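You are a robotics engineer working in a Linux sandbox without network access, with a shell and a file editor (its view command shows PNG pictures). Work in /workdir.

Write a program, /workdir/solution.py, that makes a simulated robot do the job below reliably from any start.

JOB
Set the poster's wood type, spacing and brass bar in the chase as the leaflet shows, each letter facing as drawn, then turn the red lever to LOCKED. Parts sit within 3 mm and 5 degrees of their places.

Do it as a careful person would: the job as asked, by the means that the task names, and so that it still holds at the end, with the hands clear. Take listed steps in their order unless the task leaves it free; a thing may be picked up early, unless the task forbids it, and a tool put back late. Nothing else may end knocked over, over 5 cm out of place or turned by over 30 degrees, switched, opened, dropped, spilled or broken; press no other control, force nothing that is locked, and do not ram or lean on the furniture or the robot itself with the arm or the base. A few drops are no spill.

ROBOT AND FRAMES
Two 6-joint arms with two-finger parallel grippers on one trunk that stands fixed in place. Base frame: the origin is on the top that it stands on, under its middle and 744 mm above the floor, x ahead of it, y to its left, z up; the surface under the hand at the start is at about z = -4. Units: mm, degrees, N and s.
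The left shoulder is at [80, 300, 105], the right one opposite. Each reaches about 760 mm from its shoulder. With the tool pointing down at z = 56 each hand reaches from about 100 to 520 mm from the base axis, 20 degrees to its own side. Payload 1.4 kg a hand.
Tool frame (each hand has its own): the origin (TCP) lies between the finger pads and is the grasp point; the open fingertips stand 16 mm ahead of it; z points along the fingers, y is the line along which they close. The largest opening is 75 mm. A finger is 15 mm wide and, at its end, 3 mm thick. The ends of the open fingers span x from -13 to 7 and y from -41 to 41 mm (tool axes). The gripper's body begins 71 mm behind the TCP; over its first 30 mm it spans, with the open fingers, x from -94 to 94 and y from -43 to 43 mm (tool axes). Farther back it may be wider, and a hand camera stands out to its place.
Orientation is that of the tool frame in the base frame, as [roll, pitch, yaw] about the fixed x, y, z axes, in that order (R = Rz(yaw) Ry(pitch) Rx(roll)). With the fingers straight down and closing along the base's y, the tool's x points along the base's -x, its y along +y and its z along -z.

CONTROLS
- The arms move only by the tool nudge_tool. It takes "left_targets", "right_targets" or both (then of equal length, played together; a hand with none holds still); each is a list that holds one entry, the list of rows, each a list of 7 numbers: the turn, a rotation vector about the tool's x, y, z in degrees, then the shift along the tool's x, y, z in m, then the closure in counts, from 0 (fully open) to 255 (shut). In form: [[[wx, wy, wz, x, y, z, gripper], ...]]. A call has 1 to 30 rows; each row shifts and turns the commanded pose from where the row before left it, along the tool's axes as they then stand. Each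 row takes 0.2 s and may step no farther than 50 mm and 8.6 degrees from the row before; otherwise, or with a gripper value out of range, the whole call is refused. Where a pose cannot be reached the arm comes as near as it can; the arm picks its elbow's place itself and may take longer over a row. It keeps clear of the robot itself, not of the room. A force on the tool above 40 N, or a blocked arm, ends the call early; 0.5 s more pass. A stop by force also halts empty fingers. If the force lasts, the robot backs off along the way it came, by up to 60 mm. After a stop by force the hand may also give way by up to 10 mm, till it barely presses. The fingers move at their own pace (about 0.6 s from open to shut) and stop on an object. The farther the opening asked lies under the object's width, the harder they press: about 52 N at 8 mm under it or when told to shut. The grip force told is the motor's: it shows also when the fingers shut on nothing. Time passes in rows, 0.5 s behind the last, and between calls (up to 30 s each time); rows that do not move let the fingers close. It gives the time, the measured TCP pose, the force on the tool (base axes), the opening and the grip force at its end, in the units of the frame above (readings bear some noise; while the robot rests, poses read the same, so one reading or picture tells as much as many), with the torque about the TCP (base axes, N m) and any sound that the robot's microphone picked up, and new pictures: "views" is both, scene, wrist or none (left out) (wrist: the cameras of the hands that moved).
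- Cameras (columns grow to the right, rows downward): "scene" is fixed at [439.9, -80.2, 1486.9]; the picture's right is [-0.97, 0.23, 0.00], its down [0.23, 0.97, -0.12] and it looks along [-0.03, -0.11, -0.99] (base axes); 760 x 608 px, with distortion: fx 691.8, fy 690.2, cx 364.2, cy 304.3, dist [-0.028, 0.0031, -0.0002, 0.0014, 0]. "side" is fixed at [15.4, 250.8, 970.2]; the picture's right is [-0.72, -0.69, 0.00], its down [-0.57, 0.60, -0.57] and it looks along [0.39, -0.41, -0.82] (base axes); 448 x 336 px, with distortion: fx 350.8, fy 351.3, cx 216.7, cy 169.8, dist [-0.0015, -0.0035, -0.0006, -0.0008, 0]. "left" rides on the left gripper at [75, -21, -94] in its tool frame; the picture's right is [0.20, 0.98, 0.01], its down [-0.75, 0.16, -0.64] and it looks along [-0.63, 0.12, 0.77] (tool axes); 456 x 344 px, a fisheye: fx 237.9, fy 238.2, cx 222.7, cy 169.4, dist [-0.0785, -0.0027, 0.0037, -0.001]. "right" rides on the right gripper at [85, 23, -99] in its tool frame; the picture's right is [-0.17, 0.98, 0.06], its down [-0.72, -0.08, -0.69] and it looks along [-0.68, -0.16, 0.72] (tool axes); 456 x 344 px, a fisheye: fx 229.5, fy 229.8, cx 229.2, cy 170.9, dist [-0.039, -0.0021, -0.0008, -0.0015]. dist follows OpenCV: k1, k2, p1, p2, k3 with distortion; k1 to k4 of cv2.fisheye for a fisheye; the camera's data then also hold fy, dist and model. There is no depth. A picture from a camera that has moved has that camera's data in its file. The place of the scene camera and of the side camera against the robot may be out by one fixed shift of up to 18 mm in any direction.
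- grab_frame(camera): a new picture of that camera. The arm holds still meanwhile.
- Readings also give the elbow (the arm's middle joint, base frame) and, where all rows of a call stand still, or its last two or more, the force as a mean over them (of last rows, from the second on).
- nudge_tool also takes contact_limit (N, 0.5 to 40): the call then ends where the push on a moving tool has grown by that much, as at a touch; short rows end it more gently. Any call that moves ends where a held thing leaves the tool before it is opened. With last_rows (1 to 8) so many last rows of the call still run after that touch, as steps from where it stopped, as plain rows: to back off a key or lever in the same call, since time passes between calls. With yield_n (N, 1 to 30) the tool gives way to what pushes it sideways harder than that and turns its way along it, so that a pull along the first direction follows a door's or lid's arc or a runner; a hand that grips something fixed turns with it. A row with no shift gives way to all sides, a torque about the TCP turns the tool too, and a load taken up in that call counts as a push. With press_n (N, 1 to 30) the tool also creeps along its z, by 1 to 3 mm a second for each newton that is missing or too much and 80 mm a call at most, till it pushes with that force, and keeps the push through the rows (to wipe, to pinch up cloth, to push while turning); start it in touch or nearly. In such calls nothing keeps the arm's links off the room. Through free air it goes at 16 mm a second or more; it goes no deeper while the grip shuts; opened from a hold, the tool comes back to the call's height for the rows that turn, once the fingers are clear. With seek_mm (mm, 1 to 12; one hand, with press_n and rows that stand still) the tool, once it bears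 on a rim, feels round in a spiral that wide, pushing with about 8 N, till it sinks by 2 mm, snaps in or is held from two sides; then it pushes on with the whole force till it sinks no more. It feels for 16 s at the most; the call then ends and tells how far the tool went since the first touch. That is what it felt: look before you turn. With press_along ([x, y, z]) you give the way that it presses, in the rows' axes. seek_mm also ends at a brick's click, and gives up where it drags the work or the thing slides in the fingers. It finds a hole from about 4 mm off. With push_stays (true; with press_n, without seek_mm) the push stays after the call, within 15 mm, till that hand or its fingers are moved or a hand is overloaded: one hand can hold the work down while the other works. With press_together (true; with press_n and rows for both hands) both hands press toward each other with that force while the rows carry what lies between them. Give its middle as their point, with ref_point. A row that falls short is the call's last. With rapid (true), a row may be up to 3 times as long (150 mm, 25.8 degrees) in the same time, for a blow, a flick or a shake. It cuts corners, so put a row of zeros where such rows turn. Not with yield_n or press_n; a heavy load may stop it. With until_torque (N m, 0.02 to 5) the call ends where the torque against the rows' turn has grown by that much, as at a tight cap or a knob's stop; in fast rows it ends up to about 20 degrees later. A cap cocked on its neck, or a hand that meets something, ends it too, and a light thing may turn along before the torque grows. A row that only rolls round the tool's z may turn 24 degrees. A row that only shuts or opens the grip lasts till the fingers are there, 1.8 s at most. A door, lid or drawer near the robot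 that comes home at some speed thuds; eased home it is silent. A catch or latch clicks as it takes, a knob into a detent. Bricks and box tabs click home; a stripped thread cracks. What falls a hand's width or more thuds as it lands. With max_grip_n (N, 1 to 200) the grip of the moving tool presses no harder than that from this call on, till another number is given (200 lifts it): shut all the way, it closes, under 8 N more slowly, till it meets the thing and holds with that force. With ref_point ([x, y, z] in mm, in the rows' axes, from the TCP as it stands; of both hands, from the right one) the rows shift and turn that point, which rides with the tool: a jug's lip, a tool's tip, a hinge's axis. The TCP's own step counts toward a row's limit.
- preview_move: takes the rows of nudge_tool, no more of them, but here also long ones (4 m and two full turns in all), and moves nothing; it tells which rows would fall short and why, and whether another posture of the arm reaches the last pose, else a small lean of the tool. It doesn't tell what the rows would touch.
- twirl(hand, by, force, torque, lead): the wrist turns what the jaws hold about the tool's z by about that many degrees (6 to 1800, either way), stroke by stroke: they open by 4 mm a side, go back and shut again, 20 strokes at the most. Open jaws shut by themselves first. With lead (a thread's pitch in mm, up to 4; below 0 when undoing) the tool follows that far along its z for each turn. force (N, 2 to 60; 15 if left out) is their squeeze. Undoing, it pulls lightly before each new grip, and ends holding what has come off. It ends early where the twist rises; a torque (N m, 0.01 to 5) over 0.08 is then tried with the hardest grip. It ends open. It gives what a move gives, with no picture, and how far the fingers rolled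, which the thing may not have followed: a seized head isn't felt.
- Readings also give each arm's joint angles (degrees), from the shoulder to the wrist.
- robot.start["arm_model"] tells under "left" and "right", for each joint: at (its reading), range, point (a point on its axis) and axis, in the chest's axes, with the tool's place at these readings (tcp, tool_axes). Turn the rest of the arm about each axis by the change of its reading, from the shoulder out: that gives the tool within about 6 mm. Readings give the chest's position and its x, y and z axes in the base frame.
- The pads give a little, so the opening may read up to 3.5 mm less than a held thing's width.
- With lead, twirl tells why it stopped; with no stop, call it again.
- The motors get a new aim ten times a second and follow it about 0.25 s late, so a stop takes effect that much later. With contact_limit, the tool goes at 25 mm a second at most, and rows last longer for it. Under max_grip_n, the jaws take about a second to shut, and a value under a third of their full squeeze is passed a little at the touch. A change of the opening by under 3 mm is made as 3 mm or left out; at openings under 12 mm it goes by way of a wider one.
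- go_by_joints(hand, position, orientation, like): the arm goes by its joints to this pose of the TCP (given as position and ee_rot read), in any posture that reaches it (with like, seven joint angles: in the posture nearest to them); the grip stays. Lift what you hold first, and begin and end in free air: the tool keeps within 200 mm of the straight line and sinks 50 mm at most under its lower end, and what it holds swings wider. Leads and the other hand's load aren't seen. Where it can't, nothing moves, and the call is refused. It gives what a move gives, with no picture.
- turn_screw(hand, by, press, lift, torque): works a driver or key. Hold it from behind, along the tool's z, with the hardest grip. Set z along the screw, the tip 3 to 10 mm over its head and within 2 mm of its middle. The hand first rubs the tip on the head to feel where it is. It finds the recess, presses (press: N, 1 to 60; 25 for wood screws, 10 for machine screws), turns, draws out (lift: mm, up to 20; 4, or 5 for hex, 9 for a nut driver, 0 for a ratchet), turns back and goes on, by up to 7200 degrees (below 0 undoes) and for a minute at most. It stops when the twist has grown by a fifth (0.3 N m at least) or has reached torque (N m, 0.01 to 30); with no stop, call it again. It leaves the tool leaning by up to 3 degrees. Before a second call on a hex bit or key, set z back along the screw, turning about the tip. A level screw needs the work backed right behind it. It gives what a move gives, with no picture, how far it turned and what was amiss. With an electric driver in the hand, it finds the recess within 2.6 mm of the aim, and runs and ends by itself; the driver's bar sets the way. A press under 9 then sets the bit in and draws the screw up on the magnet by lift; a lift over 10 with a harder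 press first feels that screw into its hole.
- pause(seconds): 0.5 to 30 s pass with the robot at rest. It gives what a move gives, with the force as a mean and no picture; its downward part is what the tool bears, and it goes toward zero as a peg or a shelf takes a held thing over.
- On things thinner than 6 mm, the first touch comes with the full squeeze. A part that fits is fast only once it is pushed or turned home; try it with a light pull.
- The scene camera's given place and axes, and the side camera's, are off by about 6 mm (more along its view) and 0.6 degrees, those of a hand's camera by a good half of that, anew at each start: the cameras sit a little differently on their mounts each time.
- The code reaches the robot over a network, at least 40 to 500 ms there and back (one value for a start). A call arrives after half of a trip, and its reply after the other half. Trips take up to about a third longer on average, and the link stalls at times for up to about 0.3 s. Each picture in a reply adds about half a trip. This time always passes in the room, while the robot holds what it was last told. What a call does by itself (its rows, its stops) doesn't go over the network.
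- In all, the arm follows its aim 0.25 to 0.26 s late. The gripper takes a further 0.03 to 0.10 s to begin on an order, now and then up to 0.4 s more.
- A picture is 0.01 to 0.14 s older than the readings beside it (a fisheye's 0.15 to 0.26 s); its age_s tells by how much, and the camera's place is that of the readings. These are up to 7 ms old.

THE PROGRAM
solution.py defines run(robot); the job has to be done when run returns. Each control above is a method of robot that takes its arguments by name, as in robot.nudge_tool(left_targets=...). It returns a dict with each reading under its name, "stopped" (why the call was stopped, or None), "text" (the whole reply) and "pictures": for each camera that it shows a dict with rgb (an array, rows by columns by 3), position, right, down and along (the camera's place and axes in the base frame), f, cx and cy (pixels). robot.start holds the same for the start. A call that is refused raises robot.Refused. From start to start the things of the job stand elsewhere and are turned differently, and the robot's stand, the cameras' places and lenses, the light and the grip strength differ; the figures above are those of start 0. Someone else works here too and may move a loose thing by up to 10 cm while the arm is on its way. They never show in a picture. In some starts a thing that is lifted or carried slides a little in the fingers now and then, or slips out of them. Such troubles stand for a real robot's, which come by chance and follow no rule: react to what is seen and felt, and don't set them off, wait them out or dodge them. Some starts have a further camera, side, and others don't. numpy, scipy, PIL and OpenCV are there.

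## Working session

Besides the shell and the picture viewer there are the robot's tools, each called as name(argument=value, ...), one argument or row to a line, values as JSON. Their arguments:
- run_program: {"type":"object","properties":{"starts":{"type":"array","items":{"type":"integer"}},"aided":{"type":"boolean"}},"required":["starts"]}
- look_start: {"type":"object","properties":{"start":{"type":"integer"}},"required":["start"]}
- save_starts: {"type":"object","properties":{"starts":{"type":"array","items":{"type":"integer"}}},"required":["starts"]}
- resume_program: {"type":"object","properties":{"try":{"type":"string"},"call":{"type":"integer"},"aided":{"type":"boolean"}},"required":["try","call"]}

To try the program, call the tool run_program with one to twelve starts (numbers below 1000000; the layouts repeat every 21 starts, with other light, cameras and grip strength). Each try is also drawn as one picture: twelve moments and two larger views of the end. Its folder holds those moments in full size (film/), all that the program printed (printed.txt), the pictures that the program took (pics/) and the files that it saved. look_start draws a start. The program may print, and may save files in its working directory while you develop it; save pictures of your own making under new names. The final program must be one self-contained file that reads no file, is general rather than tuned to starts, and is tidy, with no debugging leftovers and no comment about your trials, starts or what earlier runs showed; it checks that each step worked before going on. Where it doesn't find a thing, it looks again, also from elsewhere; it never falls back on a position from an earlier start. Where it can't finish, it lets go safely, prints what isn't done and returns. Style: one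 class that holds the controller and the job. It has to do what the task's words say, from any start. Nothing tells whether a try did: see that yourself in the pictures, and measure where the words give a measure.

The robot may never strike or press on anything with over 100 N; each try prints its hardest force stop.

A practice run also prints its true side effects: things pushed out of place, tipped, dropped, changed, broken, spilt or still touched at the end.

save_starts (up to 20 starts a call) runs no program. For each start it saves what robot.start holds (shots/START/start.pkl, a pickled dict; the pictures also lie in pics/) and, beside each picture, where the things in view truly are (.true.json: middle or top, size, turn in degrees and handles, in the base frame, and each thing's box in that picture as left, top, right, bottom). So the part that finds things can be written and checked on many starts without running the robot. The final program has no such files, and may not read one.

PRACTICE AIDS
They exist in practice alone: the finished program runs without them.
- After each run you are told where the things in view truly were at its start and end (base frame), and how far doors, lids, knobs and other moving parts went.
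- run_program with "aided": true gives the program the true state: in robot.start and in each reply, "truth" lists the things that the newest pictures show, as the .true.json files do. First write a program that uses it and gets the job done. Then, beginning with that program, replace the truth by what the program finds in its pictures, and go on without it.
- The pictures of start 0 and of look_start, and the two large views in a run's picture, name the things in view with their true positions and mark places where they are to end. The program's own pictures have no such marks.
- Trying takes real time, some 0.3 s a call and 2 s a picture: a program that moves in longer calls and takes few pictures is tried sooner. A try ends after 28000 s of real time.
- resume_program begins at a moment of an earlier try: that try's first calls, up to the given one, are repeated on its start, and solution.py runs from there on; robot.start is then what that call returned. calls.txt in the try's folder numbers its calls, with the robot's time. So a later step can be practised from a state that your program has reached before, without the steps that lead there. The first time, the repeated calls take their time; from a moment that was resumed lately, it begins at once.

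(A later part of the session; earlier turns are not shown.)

View /workdir/v/a.png

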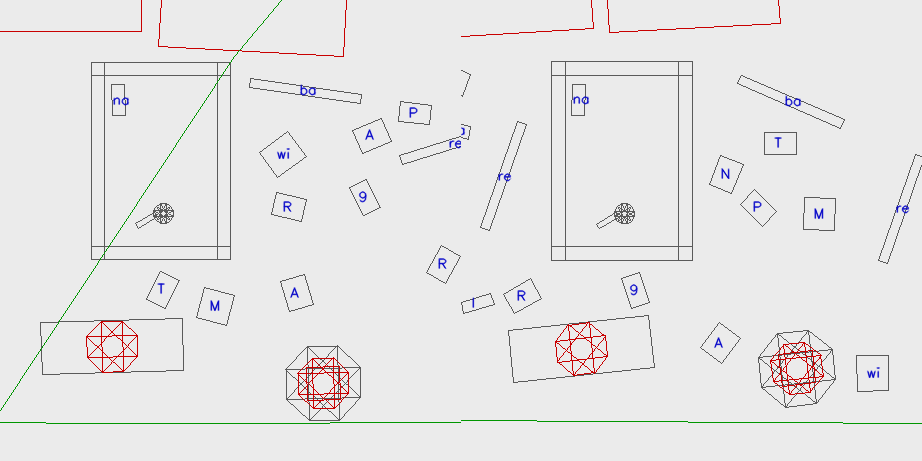

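```bash
cd /workdir && ls && wc -l src/*.py && cat src/p0_head.py && cat src/p5_class.py
```

```text
__pycache__
a10.py
a11.py
a2.py
a3.py
a5.py
a9.py
b1.py
b10.py
b2.py
b3.py
b4.py
b5.py
b6.py
b7.py
b8.py
b9.py
build.sh
c1.py
c2.py
c3.py
c4.py
c5.py
c6.py
c7.py
c8.py
c9.py
cal4.pkl
chk.py
d1.py
d2.py
d3.py
d4.py
d5.py
d6.py
d7.py
d8.py
d9.py
det.pkl
dev.py
e1.py
e2.py
e3.py
e4.py
ed.py
edge.py
exp_base.py
f1.py
f10.py
f2.py
f3.py
f4.py
f5.py
f6.py
f7.py
f8.py
f9.py
fin.py
g1.py
g2.py
g3.py
g4.py
g5.py
g6.pkl
g6.py
g7.py
g8.py
g9.pkl
g9.py
geo.py
lev.pkl
lg.sh
lib.py
mont.py
near.pkl
old
parts.py
pics
plotstate.py
pv.pkl
runs
scenes.pkl
ser.pkl
shots
sm.py
solution.py
spacer_scenes.pkl
spacer_views.pkl
spacers.pkl
src
start0
surveys.pkl
t_load.py
t_load2.py
t_load3.py
t_load4.py
t_n.py
util.py
v
vw.py
x1.py
x2.py
x3.py
x4.py
x5.py
   98 src/p0_head.py
  199 src/p1_geometry.py
  127 src/p2_edges.py
   28 src/p3_cards.py
  289 src/p4_parts.py
  506 src/p5_class.py
  628 src/p6_job.py
    3 src/p9_tail.py
 1878 total
"""Sets the poster's type, spacing and brass bar in the chase and locks it."""
import contextlib
import functools
import itertools
import re
from types import SimpleNamespace as Record

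import cv2
import numpy as np
from numpy.linalg import norm
from scipy.ndimage import gaussian_filter1d, maximum_filter1d
from scipy.optimize import least_squares
from scipy.spatial.transform import Rotation

DEG = np.pi / 180
JOINTS = [0, 1, 3, 4, 5, 6]
WRIST = (-44, 0, -170)
INNER, WALL, WALL_TOP, WALL_FOOT = np.array([109.05, 72.2]), 16.9, 12.85, -1.3
NORMALS = np.array([[1, 0, 0], [0, 1, 0], [-1, 0, 0], [0, -1, 0.0]])
CORNERS = np.array([[1, -1], [1, 1], [-1, 1], [-1, -1.0]])
EDGE_BIAS = 0.17


# The two cards lean back on stands: width, height and dark patches (middle, height, width, tallness).
CARD_LEAN = 30 * DEG
CARDS = [(430, 310, [(a, b, 44, 58) for a in (-155, -52, 52, 155) for b in (133, 222)]
          + [(-104, 50, 54, 72), (104, 50, 54, 72), (0, 291, 396, 12)]),
         (254, 317, [(0, 143, 208, 279)])]


# Parts: x along the width, y to the top of the letter, z up.
WIDTH = {'P': 25.5, 'R': 28.3, 'I': 14.1, 'N': 31.1, 'T': 27, 'F': 22.7, 'A': 32.6, 'M': 39.7, 'Y': 29.7, '9': 24.1}
SIZE = {**{letter: (width, 40, 22) for letter, width in WIDTH.items()},
        'narrow': (16.6, 40, 14.1), 'wide': (44.9, 40, 14.1), 'reglet': (142.8, 12, 14.1), 'bar': (142.8, 12, 14.1)}
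HALF = {kind: np.array(size) / 2 for kind, size in SIZE.items()}
STRIPS = ('reglet', 'bar')
SPACERS = ('narrow', 'wide')
EITHER_WAY = ('I', 'N') + SPACERS + STRIPS
RELIEF = 2.5
CAP = 19
GLYPH = {
    'I': [[(-6.1, -CAP), (-6.1, CAP), (6.1, CAP), (6.1, -CAP)]],
    'T': [[(-12.4, CAP), (12.4, CAP), (12.4, 11.6), (5.6, 11.6), (5.6, -CAP), (-5.6, -CAP), (-5.6, 11.6),
           (-12.4, 11.6)]],
    'F': [[(10.4, -CAP), (-0.6, -CAP), (-0.6, -2.3), (-9.3, -2.3), (-9.3, 5.3), (-0.6, 5.3), (-0.6, 11.6),
           (-10.4, 11.6), (-10.4, CAP), (10.4, CAP)]],
    'R': [[(13.4, CAP), (13.4, -CAP), (2.3, -CAP), (2.3, -2.8), (-2.3, -3.2), (-2.3, -CAP), (-13.2, -CAP), (-13, -4),
           (-9, 0.5), (-13, 5), (-13, 13), (-10, 17.5), (-4, CAP)],
          [(-2.3, 4.5), (2.3, 4.5), (2.3, 11.7), (-2.3, 11.7)]],
    'P': [[(12, CAP), (12, -CAP), (1, -CAP), (1, -3.5), (-6, -3), (-11.5, 2), (-12, 12), (-9, 17.5), (-3, CAP)],
          [(-2.5, 4), (1, 4), (1, 11.7), (-2.5, 11.7)]],
    'N': [[(-14.7, -CAP), (-14.7, CAP), (-4.7, CAP), (-4.7, 1), (4.5, CAP), (14.7, CAP), (14.7, -CAP), (4.7, -CAP),
           (4.7, -1), (-4.5, -CAP)]],
    'A': [[(-15.4, -CAP), (-9.3, CAP), (9.3, CAP), (15.4, -CAP), (4.2, -CAP), (3.2, -13), (-3.2, -13), (-4.2, -CAP)],
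          [(-2.5, -5.7), (2.5, -5.7), (0, 12)]],
    'M': [[(-19, -CAP), (-19, CAP), (-4, CAP), (0, -1), (4, CAP), (19, CAP), (19, -CAP), (10, -CAP), (10, 6),
           (4, -CAP), (-4, -CAP), (-10, 6), (-10, -CAP)]],
    'Y': [[(-14, CAP), (-3, CAP), (0, 8), (3, CAP), (14, CAP), (5.3, -6), (5.3, -CAP), (-5.3, -CAP), (-5.3, -6)]],
    '9': [[(-11, 11), (-8, 17), (0, CAP), (8, 17), (11, 11), (11, 0), (8, -4.5), (-1.5, -4), (-1.5, -11), (1.5, -11),
           (2, -7.5), (11, -7.5), (10.5, -14), (6, -18.3), (-3, -CAP), (-8.5, -17), (-11, -11)],
          [(-1.7, 2.5), (1.7, 2.5), (1.7, 11.5), (-1.7, 11.5)]],
}

FAMILIES = (tuple(GLYPH), STRIPS, SPACERS)

# Colours are relative to the bare table; TONES turns them into lightness, warmth and tint.
INK = (0.4, 0.38, 0.36)
COLOUR = {**dict.fromkeys(GLYPH, (1.02, 0.85, 0.6)), 'reglet': (0.76, 0.48, 0.37), 'bar': (1.0, 0.79, 0.37)}
GLEAMS, GLARE = (0.65, 0.9, 1.2, 1.9), 1.15
TONES = np.array([[1 / 3, 1 / 3, 1 / 3], [1.5, 0, -1.5], [1, -2, 1]], np.float32).T
FAINT = np.array([0.04, 0.06, 0.08], np.float32)

# The forme from the far wall to the lever; each line from the robot's right to its left.
FORME = [('P', 'R', 'I', 'N', 'T', 'narrow'), ('reglet',), ('F', 'A', 'I', 'R', 'wide'), ('reglet',),
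         ('M', 'A', 'Y', 'narrow', '9'), ('bar',)]
SHORT = 11
BED = 5.2
PIVOT, CAM_TOP, LEVER_TOP, LEVER_WIDTH = np.array([-65.2, 0]), 8.2, 18.3, 6.8
OPEN, LOCKED = 120 * DEG, 240 * DEG

# The hand, in the tool's frame (mm). A finger: z, x of its back edge, its thickness.
FINGER = np.array([(15.5, -3, 2.5), (0, -16, 4.6), (-13, -28, 6.8), (-43, -56, 19.5), (-71, -70, 24)])
FINGER_FRONT = 7.3
PALM = np.array([(-94, y, z) for y in range(-44, 45, 11) for z in (-71, -86, -101)])
PAD = np.array([0.5, 0, 10])
WIDEST = 75
SLACK = np.array([0.18, 0.66, 0.5, 0.35, 0.25, 0.13]) * DEG
BAR_WEIGHT = 2.0
STIFFNESS = np.array([80, 80, 80, 40, 10, 10]) * 1000
TILTS = (0, 10, -10, 20, -20, 28, -28, 36, -33)
PLAY = 0.17 * DEG
FOLDED = np.array([0, 12, 92, 76, 90, 0]) * DEG
STRETCHED = 36 * DEG
BODY_ZONE = 160
HOVER = 42
MAST_LEAN = 15 * DEG


class Typesetter:
    """Drives both arms and does the job. Poses are in the chase's frame: origin in the middle of its bed, x to
    its far wall, z up. A step that goes wrong raises RuntimeError and is tried again from what is then seen."""

    def __init__(self, robot):
        self.robot = robot
        self.reading = robot.start
        self.scale = 1.0
        self.scene = None
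        self.table = np.zeros((0, 2), np.float32)
        self.cards = []
        self.loose = []
        self.shunned = []
        self.places = np.zeros((0, 2))
        self.lines = []
        self.slots = []
        self.lever = OPEN
        self.locked = False
        self.random = np.random.default_rng(0)
        self.arms = [self.new_arm(hand) for hand in ('left', 'right')]

    # ---------------------------------------------------------------- arms

    def new_arm(self, hand):
        picture = self.reading['pictures'][hand]
        camera = axes_frame([picture[k] for k in ('right', 'down', 'along')], picture['position'])
        arm = Record(hand=hand, chain=make_chain(self.reading, hand), opening=WIDEST, load=None, parked=False,
                     errors=np.zeros(15), base=np.eye(4), fix=np.eye(4), sense=0.0, q=None, sightings=[], mounts=[])
        self.read(arm)
        self.forget_aim(arm)
        arm.given_mount = arm.mount = inv(arm.aim) @ camera
        return arm

    def read(self, arm):
        R = Rotation.from_euler('xyz', self.reading[arm.hand + '_ee_rot'], degrees=True).as_matrix()
        joints = np.radians(self.reading[arm.hand + '_joint angles'])[JOINTS]
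        q = inverse(arm.chain, frame(R, self.reading[arm.hand + '_position']), joints)
        q = joints if q is None else q
        if arm.q is not None:
            arm.sense = np.clip(arm.sense + (q[0] - arm.q[0]) / PLAY, -1, 1)
        arm.q, arm.width = q, self.reading[arm.hand + '_gripper_width']

    @staticmethod
    def forget_aim(arm):
        arm.aim, arm.goal = forward(arm.chain, arm.q), arm.q
        arm.lead = arm.strain = np.zeros(6)

    @staticmethod
    def corrections(arm, errors, sense):
        """Where the arm truly stands, and what to add to its joint readings."""
        foot = shift(*arm.chain.point[0])
        return arm.base @ foot @ twist(errors[:6]) @ inv(foot), np.r_[sense * (errors[6] - PLAY), errors[7:12]]

    def posture(self, arm, q):
        """The true pose of the tool and the joints' places at these readings."""
        stand, offsets = self.corrections(arm, arm.errors, arm.sense)
        tool, joints, _ = links(arm.chain, q + offsets)
        return arm.fix @ stand @ tool, apply(arm.fix @ stand, joints)

    def tool(self, arm):
        return self.posture(arm, arm.q)[0]

    def solve(self, arm, tool, seed=None, margin=4 * DEG):
        """The readings at which the tool truly has that pose, or None."""
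        stand, offsets = self.corrections(arm, arm.errors, arm.sense)
        q = inverse(arm.chain, inv(arm.fix @ stand) @ tool, seed)
        if q is None:
            return None
        q, (low, high) = q - offsets, arm.chain.range.T
        return q if (q > low + margin).all() and (q < high - margin).all() else None

    @staticmethod
    def rows(arm, poses, opening):
        closure = int(np.clip(round(255 * (1 - opening / WIDEST)), 0, 255))
        steps = [between(a, b) for a, b in zip([arm.aim] + poses, poses)]
        return {arm.hand + '_targets': [[(step[3:] / DEG).tolist() + (step[:3] / 1000).tolist() + [closure]
                                         for step in steps]]}

    def send(self, arm, poses, views='none'):
        for k in range(0, len(poses), 30):
            self.reading = self.robot.nudge_tool(**self.rows(arm, poses[k:k + 30], arm.opening), views=views)
            arm.aim = poses[k:k + 30][-1]
            self.read(arm)
            if self.reading['stopped'] or 'out of reach' in self.reading['text']:
                self.forget_aim(arm)
                if self.reading['stopped'] or norm((poses[-1] - arm.aim)[:3, 3]) > 14:
                    raise RuntimeError(self.reading['stopped'] or f'the {arm.hand} arm fell short')
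                return

    def straining(self, arm, q, point, force, torque=(0, 0, 0)):
        """How far the soft joints must be strained for a point of the tool to push with that force."""
        tool, points, axes = links(arm.chain, q)
        R = arm.base[:3, :3].T
        return (np.cross(axes, apply(tool, point) - points) @ R @ force + axes @ R @ torque) / STIFFNESS

    def follow(self, arm, path, touching=False):
        """Sends the arm through joint positions, aiming ahead by what friction and the load take. In free air,
        part of the miss is put down to a drift of the robot's commanded pose."""
        poses = []
        for q in path:
            arm.lead, arm.goal = np.clip(arm.lead + 10 * (q - arm.goal), -SLACK, SLACK), q
            if arm.load and arm.load.kind == 'bar':
                q = q + self.straining(arm, q, arm.load.seat[:3, 3], (0, 0, BAR_WEIGHT * self.scale ** 3))
            last, pose = (poses or [arm.aim])[-1], forward(arm.chain, in_range(arm.chain, q + arm.lead))
            step = between(last, pose)
            n = int(max(norm(step[:3]) / 45, norm(step[3:]) / (8.3 * DEG))) + 1
            poses += [last @ twist(step * k / n) for k in range(1, n)] + [pose]
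        self.send(arm, poses)
        if not touching:
            miss = between(forward(arm.chain, in_range(arm.chain, arm.goal)), forward(arm.chain, arm.q))
            if norm(miss[:3]) > 30 or norm(miss[3:]) > 7 * DEG:
                raise RuntimeError(f'the {arm.hand} arm is held up')
            arm.aim, arm.goal = arm.aim @ twist(miss / max(3.5, 0.7 * norm(miss[:3]))), arm.q

    def grip(self, arm, opening):
        arm.opening = opening
        self.send(arm, [arm.aim] * 3)

    def relax(self, arm):
        """Takes the push off whatever the hand bears on."""
        arm.goal, arm.lead, arm.strain = arm.q, np.zeros(6), np.zeros(6)
        self.follow(arm, [arm.q], touching=True)

    def line(self, arm, tool, pace=8, force=None, torque=(0, 0, 0)):
        """Moves the tool straight to a pose, by pace mm a row. With a force, it is to push that hard there."""
        path = [arm.goal - arm.strain]
        start = self.posture(arm, path[0])[0]
        way = between(start, tool)
        n = int(max(norm(way[:3]), 120 * norm(way[3:])) / pace) + 1
        for k in range(1, n + 1):
            path.append(self.solve(arm, start @ twist(way * k / n), path[-1], margin=-8 * DEG))
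            if path[-1] is None:
                raise RuntimeError(f'a pose is out of the {arm.hand} arm\'s reach')
        strain = np.zeros(6) if force is None else self.straining(arm, path[-1], PAD, force, torque)
        strains, arm.strain = np.linspace(arm.strain, strain, len(path)), strain
        self.follow(arm, (path + strains)[1:], touching=force is not None)

    def settle(self, arm, tool, within=1.5):
        """Moves the tool to a pose in free air, and again if it has come to rest too far off."""
        for leniency in (1, 1.15, 1.3, 1.6, 1 + 4 / within):
            self.line(arm, tool)
            miss = between(tool @ shift(*PAD), self.tool(arm) @ shift(*PAD))
            if max(norm(miss[:3] * (1, 1, 0.7)), norm(miss[3:]) / (0.7 * DEG)) < within * leniency:
                return
        raise RuntimeError(f'something is in the {arm.hand} hand\'s way')

    # ----------------------------------------------------------- clearance

    def box(self, part):
        return part.pose, HALF[part.kind] * self.scale

    def parts(self, but=None):
        return [part for part in self.loose + [slot.part for slot in self.slots] if part and part is not but]

    def walls(self):
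        boxes = []
        for side, normal in enumerate(NORMALS):
            away, length = np.roll(INNER, side)
            middle = (normal * (away + WALL / 2) + (0, 0, WALL_TOP / 2 - 1)) * self.scale
            half = np.array([WALL / 2, length + WALL, WALL_TOP / 2 + 1]) * self.scale
            boxes.append((shift(*middle) @ turn(z=side * 90 * DEG), half))
        return boxes

    def lever_pose(self, angle):
        return shift(*PIVOT * self.scale) @ turn(z=angle)

    def lever_boxes(self):
        boxes = [(shift(21.2, 0, LEVER_TOP / 2), (14.3, LEVER_WIDTH / 2, LEVER_TOP / 2))]
        boxes += [(shift(-1.8, 3.2, CAM_TOP / 2) @ turn(z=k * 30 * DEG), (12.8, 3.4, CAM_TOP / 2)) for k in range(6)]
        return [(self.lever_pose(self.lever) @ rescaled(pose, self.scale), np.multiply(half, self.scale))
                for pose, half in boxes]

    def stands(self):
        """The robot's own fixed pieces: the low ones and the tall ones."""
        feet = [apply(self.corrections(arm, arm.errors, 0)[0], arm.chain.point[0])[:2] for arm in self.arms]
        heading = turn(z=wrap(np.arctan2(*(feet[0] - feet[1])[::-1]) - np.pi / 2, np.pi))
        *feet, middle = [shift(*foot, -BED * self.scale) @ heading for foot in feet + [np.mean(feet, 0)]]
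        middle = middle @ shift(-self.arms[0].chain.point[0, 0])
        low = [(foot @ shift(z=3), np.array([37, 101, 3])) for foot in feet]
        tall = [(middle @ turn(y=-MAST_LEAN) @ shift(z=450), np.array([24, 24, 450]))]
        for spoke in (turn(z=k * 45 * DEG) for k in range(4)):
< truncated lines 396-453 >
...            rise = np.cross(axes, tool[:3, 3] - points)[:, 2] * (0, 1, 1, 0, 0, 0)
                height = start[2] + (end[2] - start[2]) * t + min(12, 6 * n * min(t, 1 - t))
                path.append(q + rise * max(height - tool[2, 3], 0) / (rise @ rise))
            path.append(b)
        return path

    def clear_paths(self, arm, goal, opening, margin):
        """Paths to the goal that touch nothing: direct, or by way of folded postures."""
        things = self.tall_things()
        ends = np.min([self.room(arm, q, things, opening) for q in (arm.q, goal)], 0)
        need = np.minimum(ends - (1, 3), (margin, HOVER - 8))
        swing = np.array([1, 0, 0, 0, 0, 1])
        here, there = FOLDED + swing * arm.q, FOLDED + swing * goal
        detours = ([here + (there - here) * t + self.random.uniform(-1, 1, 6) * (0.5, 0.3, 0.3, 0.15, 0.3, 1)
                    for t in np.sort(self.random.uniform(size=1 + k % 2))] for k in range(80))
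        for vias in itertools.chain([[], [there], [here], [here, there]], detours):
            path = self.arc(arm, [arm.q, *(in_range(arm.chain, via, 0.1) for via in vias), goal])
            if all((self.room(arm, q, things, opening) >= need).all() for q in path[::-1]):
                yield path

    def route(self, arm, goal, opening, margin, beyond=()):
        """A clear path that the robot accepts too, along with what is to come beyond it; or None. The robot
        judges by the fingers as they stand, so near its body they are set first."""
        near = self.from_foot(arm, self.posture(arm, goal)[0][:3, 3])[0] < BODY_ZONE
        for path in itertools.islice(self.clear_paths(arm, goal, opening, margin), 8):
            if near and not arm.load and abs(arm.width - opening) > 5:
                self.grip(arm, opening)
            rows = path[::-(len(path) // 25 + 1)][::-1]
            poses = [forward(arm.chain, q) for q in rows + list(beyond)]
            short = re.search(r'fall short\D*(\d+)', self.robot.preview_move(**self.rows(arm, poses, opening))['text'])
            if not short:
                return path
            if int(short.group(1)) >= len(rows):
                break
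        return None

    def go(self, arm, goal, margin=20):
        path = self.route(arm, goal, max(arm.opening, arm.load.width if arm.load else 0), margin)
        if not path:
            raise RuntimeError(f'no clear way for the {arm.hand} arm')
        arm.strain = np.zeros(6)
        self.follow(arm, path)

    def make_way(self, arm):
        for other in self.arms:
            if other is not arm and not other.parked:
                self.rise(other)
                self.park(other)

    def travel(self, arm, tool, margin=20):
        """Takes the tool over the table to a pose, with the other arm out of the way."""
        self.make_way(arm)
        self.rise(arm)
        arm.fix, arm.parked = np.eye(4), False
        goal = self.solve(arm, tool, margin=DEG)
        if goal is None:
            raise RuntimeError(f'a pose is out of the {arm.hand} arm\'s reach')
        self.go(arm, goal, margin)

    def park(self, arm, swing=120):
        """Swings the folded arm outward, off the table."""
        goal = FOLDED - (swing * DEG, 0, 0, 0, 0, 0)
        if self.scene is None:
            self.follow(arm, self.arc(arm, [arm.q, np.r_[arm.q[0], goal[1:]], goal]))
        else:
            self.go(arm, goal)
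        arm.parked = True

    # ------------------------------------------------------------- looking

    def look(self, arm):
        """A picture from the hand's camera with the hand itself, the robot's stands and the cards masked."""
        self.send(arm, [arm.aim] * 2, views='wrist')
        camera = self.tool(arm) @ turn(*arm.errors[12:]) @ arm.mount
        view = make_view(self.reading['pictures'][arm.hand], camera, self.scale, 3)
        hand = np.zeros(view.gray.shape, np.uint8)
        for finger in finger_points(arm.width):
            uv = project(view.lens, apply(inv(arm.mount), finger))
            cv2.fillConvexPoly(hand, cv2.convexHull(uv[:64].round().astype(np.int32)), 1)
            cv2.fillConvexPoly(hand, cv2.convexHull(uv[56:].round().astype(np.int32)), 1)
        body = (self.tool(arm) @ shift(-40, 0, -110), np.array([58, 70, 48]))
        view.hidden |= grow(hand, 2 if arm.mounts else 12)
        low, tall = self.stands()
        view = screened(view, [body] + self.cards + tall)
        spots = on_plane(view, np.indices(hand.shape).T[..., ::-1].transpose(1, 0, 2), 0)
        level(view, ~view.hidden & (norm(spots - camera[:3, 3], axis=-1) < 450))
        return view

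    def sight_chase(self, arm, view, doubt=0.6):
        """Corrects the arm's pose by the chase's frame in the picture; tells whether that worked."""
        held = [(self.tool(arm) @ arm.load.seat, HALF[arm.load.kind] * self.scale + 3)] if arm.load else []
        clear = screened(view, [self.box(part) for part in self.parts()] + held)
        if len(arm.sightings) < 3:
            guess, doubt, reaches = find_chase(clear, 90, 15), 20, (20, 12, 8, 4, 3, 2)
        else:
            guess, reaches = rescaled(view.pose, 1 / self.scale), (9, 5, 3, 2, 2)
        fit = fit_edges(clear, guess, chase_edges, [doubt] * 3 + [doubt / 250] * 3, reaches)
        if fit.hits < 60 or fit.share < 0.6:
            return False
        spread = np.linalg.inv(fit.info + 1e-6 * np.eye(6)) + np.diag(np.square([0.4] * 3 + [0.12 * DEG] * 3))
        arm.sightings.append((arm.q, arm.sense, fit.pose, np.linalg.cholesky(np.linalg.inv(spread)).T))
        camera = rescaled(fit.pose, self.scale)
        arm.fix, view.pose = camera @ inv(view.pose) @ arm.fix, camera
        return True

    def calibrate(self, arm, scale_doubt):
        """Fits the arm's stand, joint errors and camera, and the work's scale, to its sightings of the chase."""
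        sigma = np.r_[20, 20, 15, np.array([0.7, 0.7, 3, 0.1, 1.5, 1.5, 2.5, 2.5, 2.5, 0.3, 0.3, 0.3]) * DEG, scale_doubt]

        def misses(x):
            errors, scale = x[:-1] * sigma[:-1], self.scale + x[-1] * sigma[-1]
            rows = [x]
            for q, sense, seen, weight in arm.sightings:
                stand, offsets = self.corrections(arm, errors, sense)
                camera = stand @ forward(arm.chain, q + offsets) @ turn(*errors[12:]) @ arm.mount
                miss = weight @ between(seen, rescaled(camera, 1 / scale))
                rows.append(miss / (1 + miss @ miss / 16) ** 0.25)
            return np.concatenate(rows)

        x = least_squares(misses, np.r_[arm.errors, 0] / sigma, method='lm', ftol=1e-5).x * sigma
        arm.errors, arm.fix = x[:-1], np.eye(4)
        self.scale += x[-1]

    def viewpoints(self, arm, count):
        """Safe poses, as unlike as can be, from which the hand's camera sees much of the chase."""
        things, lens, found = self.tall_things(), self.robot.start['pictures'][arm.hand], []
        outline = chase_edges(np.array([0, 0, 200]))[0] * self.scale
        for _ in range(20000):
            q = self.random.uniform((-60, -15, 20, 40, 65, -100), (90, 75, 120, 84, 115, 100)) * DEG
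            tool = self.posture(arm, q)[0]
            camera = tool @ arm.mount
            if tool[2, 2] > -0.8 or not 140 < camera[2, 3] < 250 or norm(camera[:2, 3]) > 260:
                continue
            uv = project(lens, apply(inv(camera), outline)) - (lens['cx'], lens['cy'])
            sight = np.mean((norm(uv, axis=1) < 200) & (uv[:, 1] > -150) & (uv[:, 1] < 25))
            if sight > 0.5 and (np.array(self.room(arm, q, things)) > (45, 70)).all():
                found.append((sight - norm(camera[:3, 3]) / 600, q))
        if not found:
            raise RuntimeError(f'the {arm.hand} hand cannot see the chase')
        pool = np.array([q for _, q in sorted(found, key=lambda f: -f[0])[:max(30, len(found) // 2)]])
        chosen = [pool[0]]
        while len(chosen) < count:
            apart = norm((pool[:, None] - chosen) * (2, 1, 1, 1, 1, 0.5), axis=-1).min(1)
            chosen.append(pool[apart.argmax()])
        return [self.posture(arm, q)[0] for q in chosen]

    def learn_arm(self, arm, scale_doubt):
        """Finds where the hand's camera sits against the fingers, and the arm against the chase."""
        for tool in self.viewpoints(arm, 12):
            if len(arm.sightings) == 7:
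                break
            try:
                self.travel(arm, tool, margin=40)
            except RuntimeError:
                continue
            view = self.look(arm)
            whole = Record(**{**vars(view), 'hidden': np.zeros_like(view.hidden)})
            fit = fit_edges(whole, arm.given_mount, finger_edges, [3] * 3 + [0.006] * 3, (14, 10, 7, 5, 3, 2, 2))
            if fit.share > 0.6:
                arm.mounts.append(between(arm.given_mount, fit.pose))
                arm.mount = arm.given_mount @ twist(np.median(arm.mounts, 0))
            if self.sight_chase(arm, view, 3):
                self.calibrate(arm, scale_doubt if len(arm.sightings) > 3 else 1e-5)
        if len(arm.sightings) < 3:
            raise RuntimeError(f'the {arm.hand} hand\'s camera does not find the chase')

    def overhead(self, pose):
        view = make_view(self.robot.grab_frame(camera='scene')['pictures']['scene'], pose, self.scale, 0.5)
        level(view, box_outline(view, (np.eye(4), np.array([200, 400, 1])))[0])
        return view

    def find_workplace(self):
        """Finds the chase and the cards from above, with the arms swung out of the picture."""
        picture = self.robot.start['pictures']['scene']
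        camera = axes_frame([picture[k] for k in ('right', 'down', 'along')], picture['position'])
        for swing in (120, 90, 140):
            for arm in self.arms:
                self.park(arm, swing)
            view = self.overhead(shift(-330) @ camera)
            fit = fit_edges(view, find_chase(view, 500, 45), chase_edges, (20, 20, 40, 0.005, 0.005, 0.05), (6, 4, 3, 2, 2))
            if fit.share > 0.65:
                break
        else:
            raise RuntimeError('the chase is not in sight')
        self.scene, self.scale = fit.pose, camera[2, 3] / fit.pose[2, 3]
        view.pose = rescaled(self.scene, self.scale)
        self.cards = find_cards(view)
        for arm in self.arms:
            arm.base = view.pose @ inv(camera)
        self.arms.sort(key=lambda arm: norm(self.posture(arm, arm.q)[1][0]))
        for arm, scale_doubt in zip(self.arms, (0.02, 0.002)):
            self.learn_arm(arm, scale_doubt)

    def take_in(self, view, near=None):
        """Brings the list of loose parts up to date with a picture, all of it or round one part."""
        spots = on_plane(view, np.indices(view.gray.shape).T[..., ::-1].transpose(1, 0, 2), 8)
        region = (self.on_table(spots) > 15) & (norm(spots - view.pose[:3, 3], axis=-1) < 2 * view.pose[2, 3])
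        if near:
            region &= box_distance(spots, self.box(near)) < 25
        inside = (np.abs(spots[..., :2]) < INNER * self.scale).all(-1)
        known = self.walls() + self.lever_boxes() + [self.box(slot.part) for slot in self.slots if slot.part]
        view, kept = screened(view, [(pose, half + 2) for pose, half in known + self.stands()[0]]), []
        for part in self.loose:
            shape = box_outline(view, self.box(part))[0]
            if part is near or not (shape & region).any() or self.shown(view, part) < 0.8:
                kept.append(part)
            elif part.sure or view.close:
                fit = self.refit(view, part)
                if plausible(fit) and norm(fit.pose[:2, 3] - part.pose[:2, 3]) < 7:
                    part.pose = self.grounded(fit.pose, part) if near else part.pose
                    kept.append(part)
        for area, floor, least in ((region & ~inside, -BED * self.scale, 0), (region & inside, 0, 0.75)):
            for fit in find_parts(screened(view, [(p.pose, self.box(p)[1] + 2) for p in kept]), area, floor):
                middle = fit.pose[:3, 3]
                shunned = not view.close and any(p.kind == fit.kind and norm(p.pose[:3, 3] - middle) < 6 for p in self.shunned)
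                if fit.shown > least and not shunned and clearance(middle, known + [self.box(p) for p in kept]) > 3:
                    pose = shift(*middle[:2], floor + HALF[fit.kind][2] * self.scale) @ turn(z=yaw_of(fit.pose))
                    kept.append(Record(kind=fit.kind, pose=pose, rivals=fit.rivals, sure=False, failed=[]))
        self.loose = kept

    def forget(self, part):
        self.loose = [other for other in self.loose if other is not part]

    def shun(self, part):
        """Forgets a false find, so that the view from above does not bring it back."""
        self.forget(part)
        self.shunned.append(part)

    def shown(self, view, part):
        """The share of a part's top that the picture shows."""
        uv = pixels(view, dense(box_corners((part.pose, self.box(part)[1] * (0.8, 0.8, 1)))[4:], 6))
        return 1 - sample(view.hidden.astype(np.float32), uv[None], 1).mean()

    def refit(self, view, part):
        own = screened(view, self.walls() + [self.box(other) for other in self.parts(part)], self.box(part))
        return fit_part(own, part.kind, part.pose, (6, 6, view.doubt, 0.01, 0.01, 0.1), (3, 2, 1.5, 1, 0.7, 0.7, 0.7))

    @staticmethod
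    def grounded(pose, part):
        """A fitted pose, level and at the height that the part is known to have."""
        return shift(*pose[:2, 3], part.pose[2, 3]) @ turn(z=yaw_of(pose))

    def on_table(self, points):
        """How far points lie within the table's outline."""
        side = np.roll(self.table, -1, 0) - self.table
        inward = np.c_[-side[:, 1], side[:, 0]] / norm(side, axis=1)[:, None]
        return (points[..., :2] @ inward.T - (self.table * inward).sum(1)).min(-1)

    def survey(self, swing=120):
        """Looks over the whole table from above."""
        robot = []
        for arm in sorted(self.arms, key=lambda arm: arm.parked):
            self.park(arm, swing)
            tool, joints = self.posture(arm, arm.q)
            robot += [(shift(*point), np.full(3, 36)) for point in dense(np.vstack([joints[1:], tool[:3, 3]]), 5)[:-4]]
        view = self.overhead(rescaled(self.scene, self.scale))
        if not len(self.table):
            self.cards = find_cards(view)
        view = screened(view, self.cards + robot + self.stands()[1])
        bare = (norm(blur(view.image - 1, 1) @ TONES, axis=-1) < 0.2) & ~view.hidden
        _, labels, sizes, _ = cv2.connectedComponentsWithStats((~grow(~bare, 3)).astype(np.uint8))
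        top = on_plane(view, np.argwhere(labels == 1 + sizes[1:, -1].argmax())[:, ::-1], 0)[:, :2]
        self.table = cv2.convexHull(np.vstack([self.table, top]).astype(np.float32))[:, 0]
        spots = self.table_spots(25)
        unseen = sample(grow(view.hidden, 22).astype(np.float32), pixels(view, at_height(spots, 0))[None], 1)[0]
        self.places = spots[unseen == 0]
        self.take_in(view)
```

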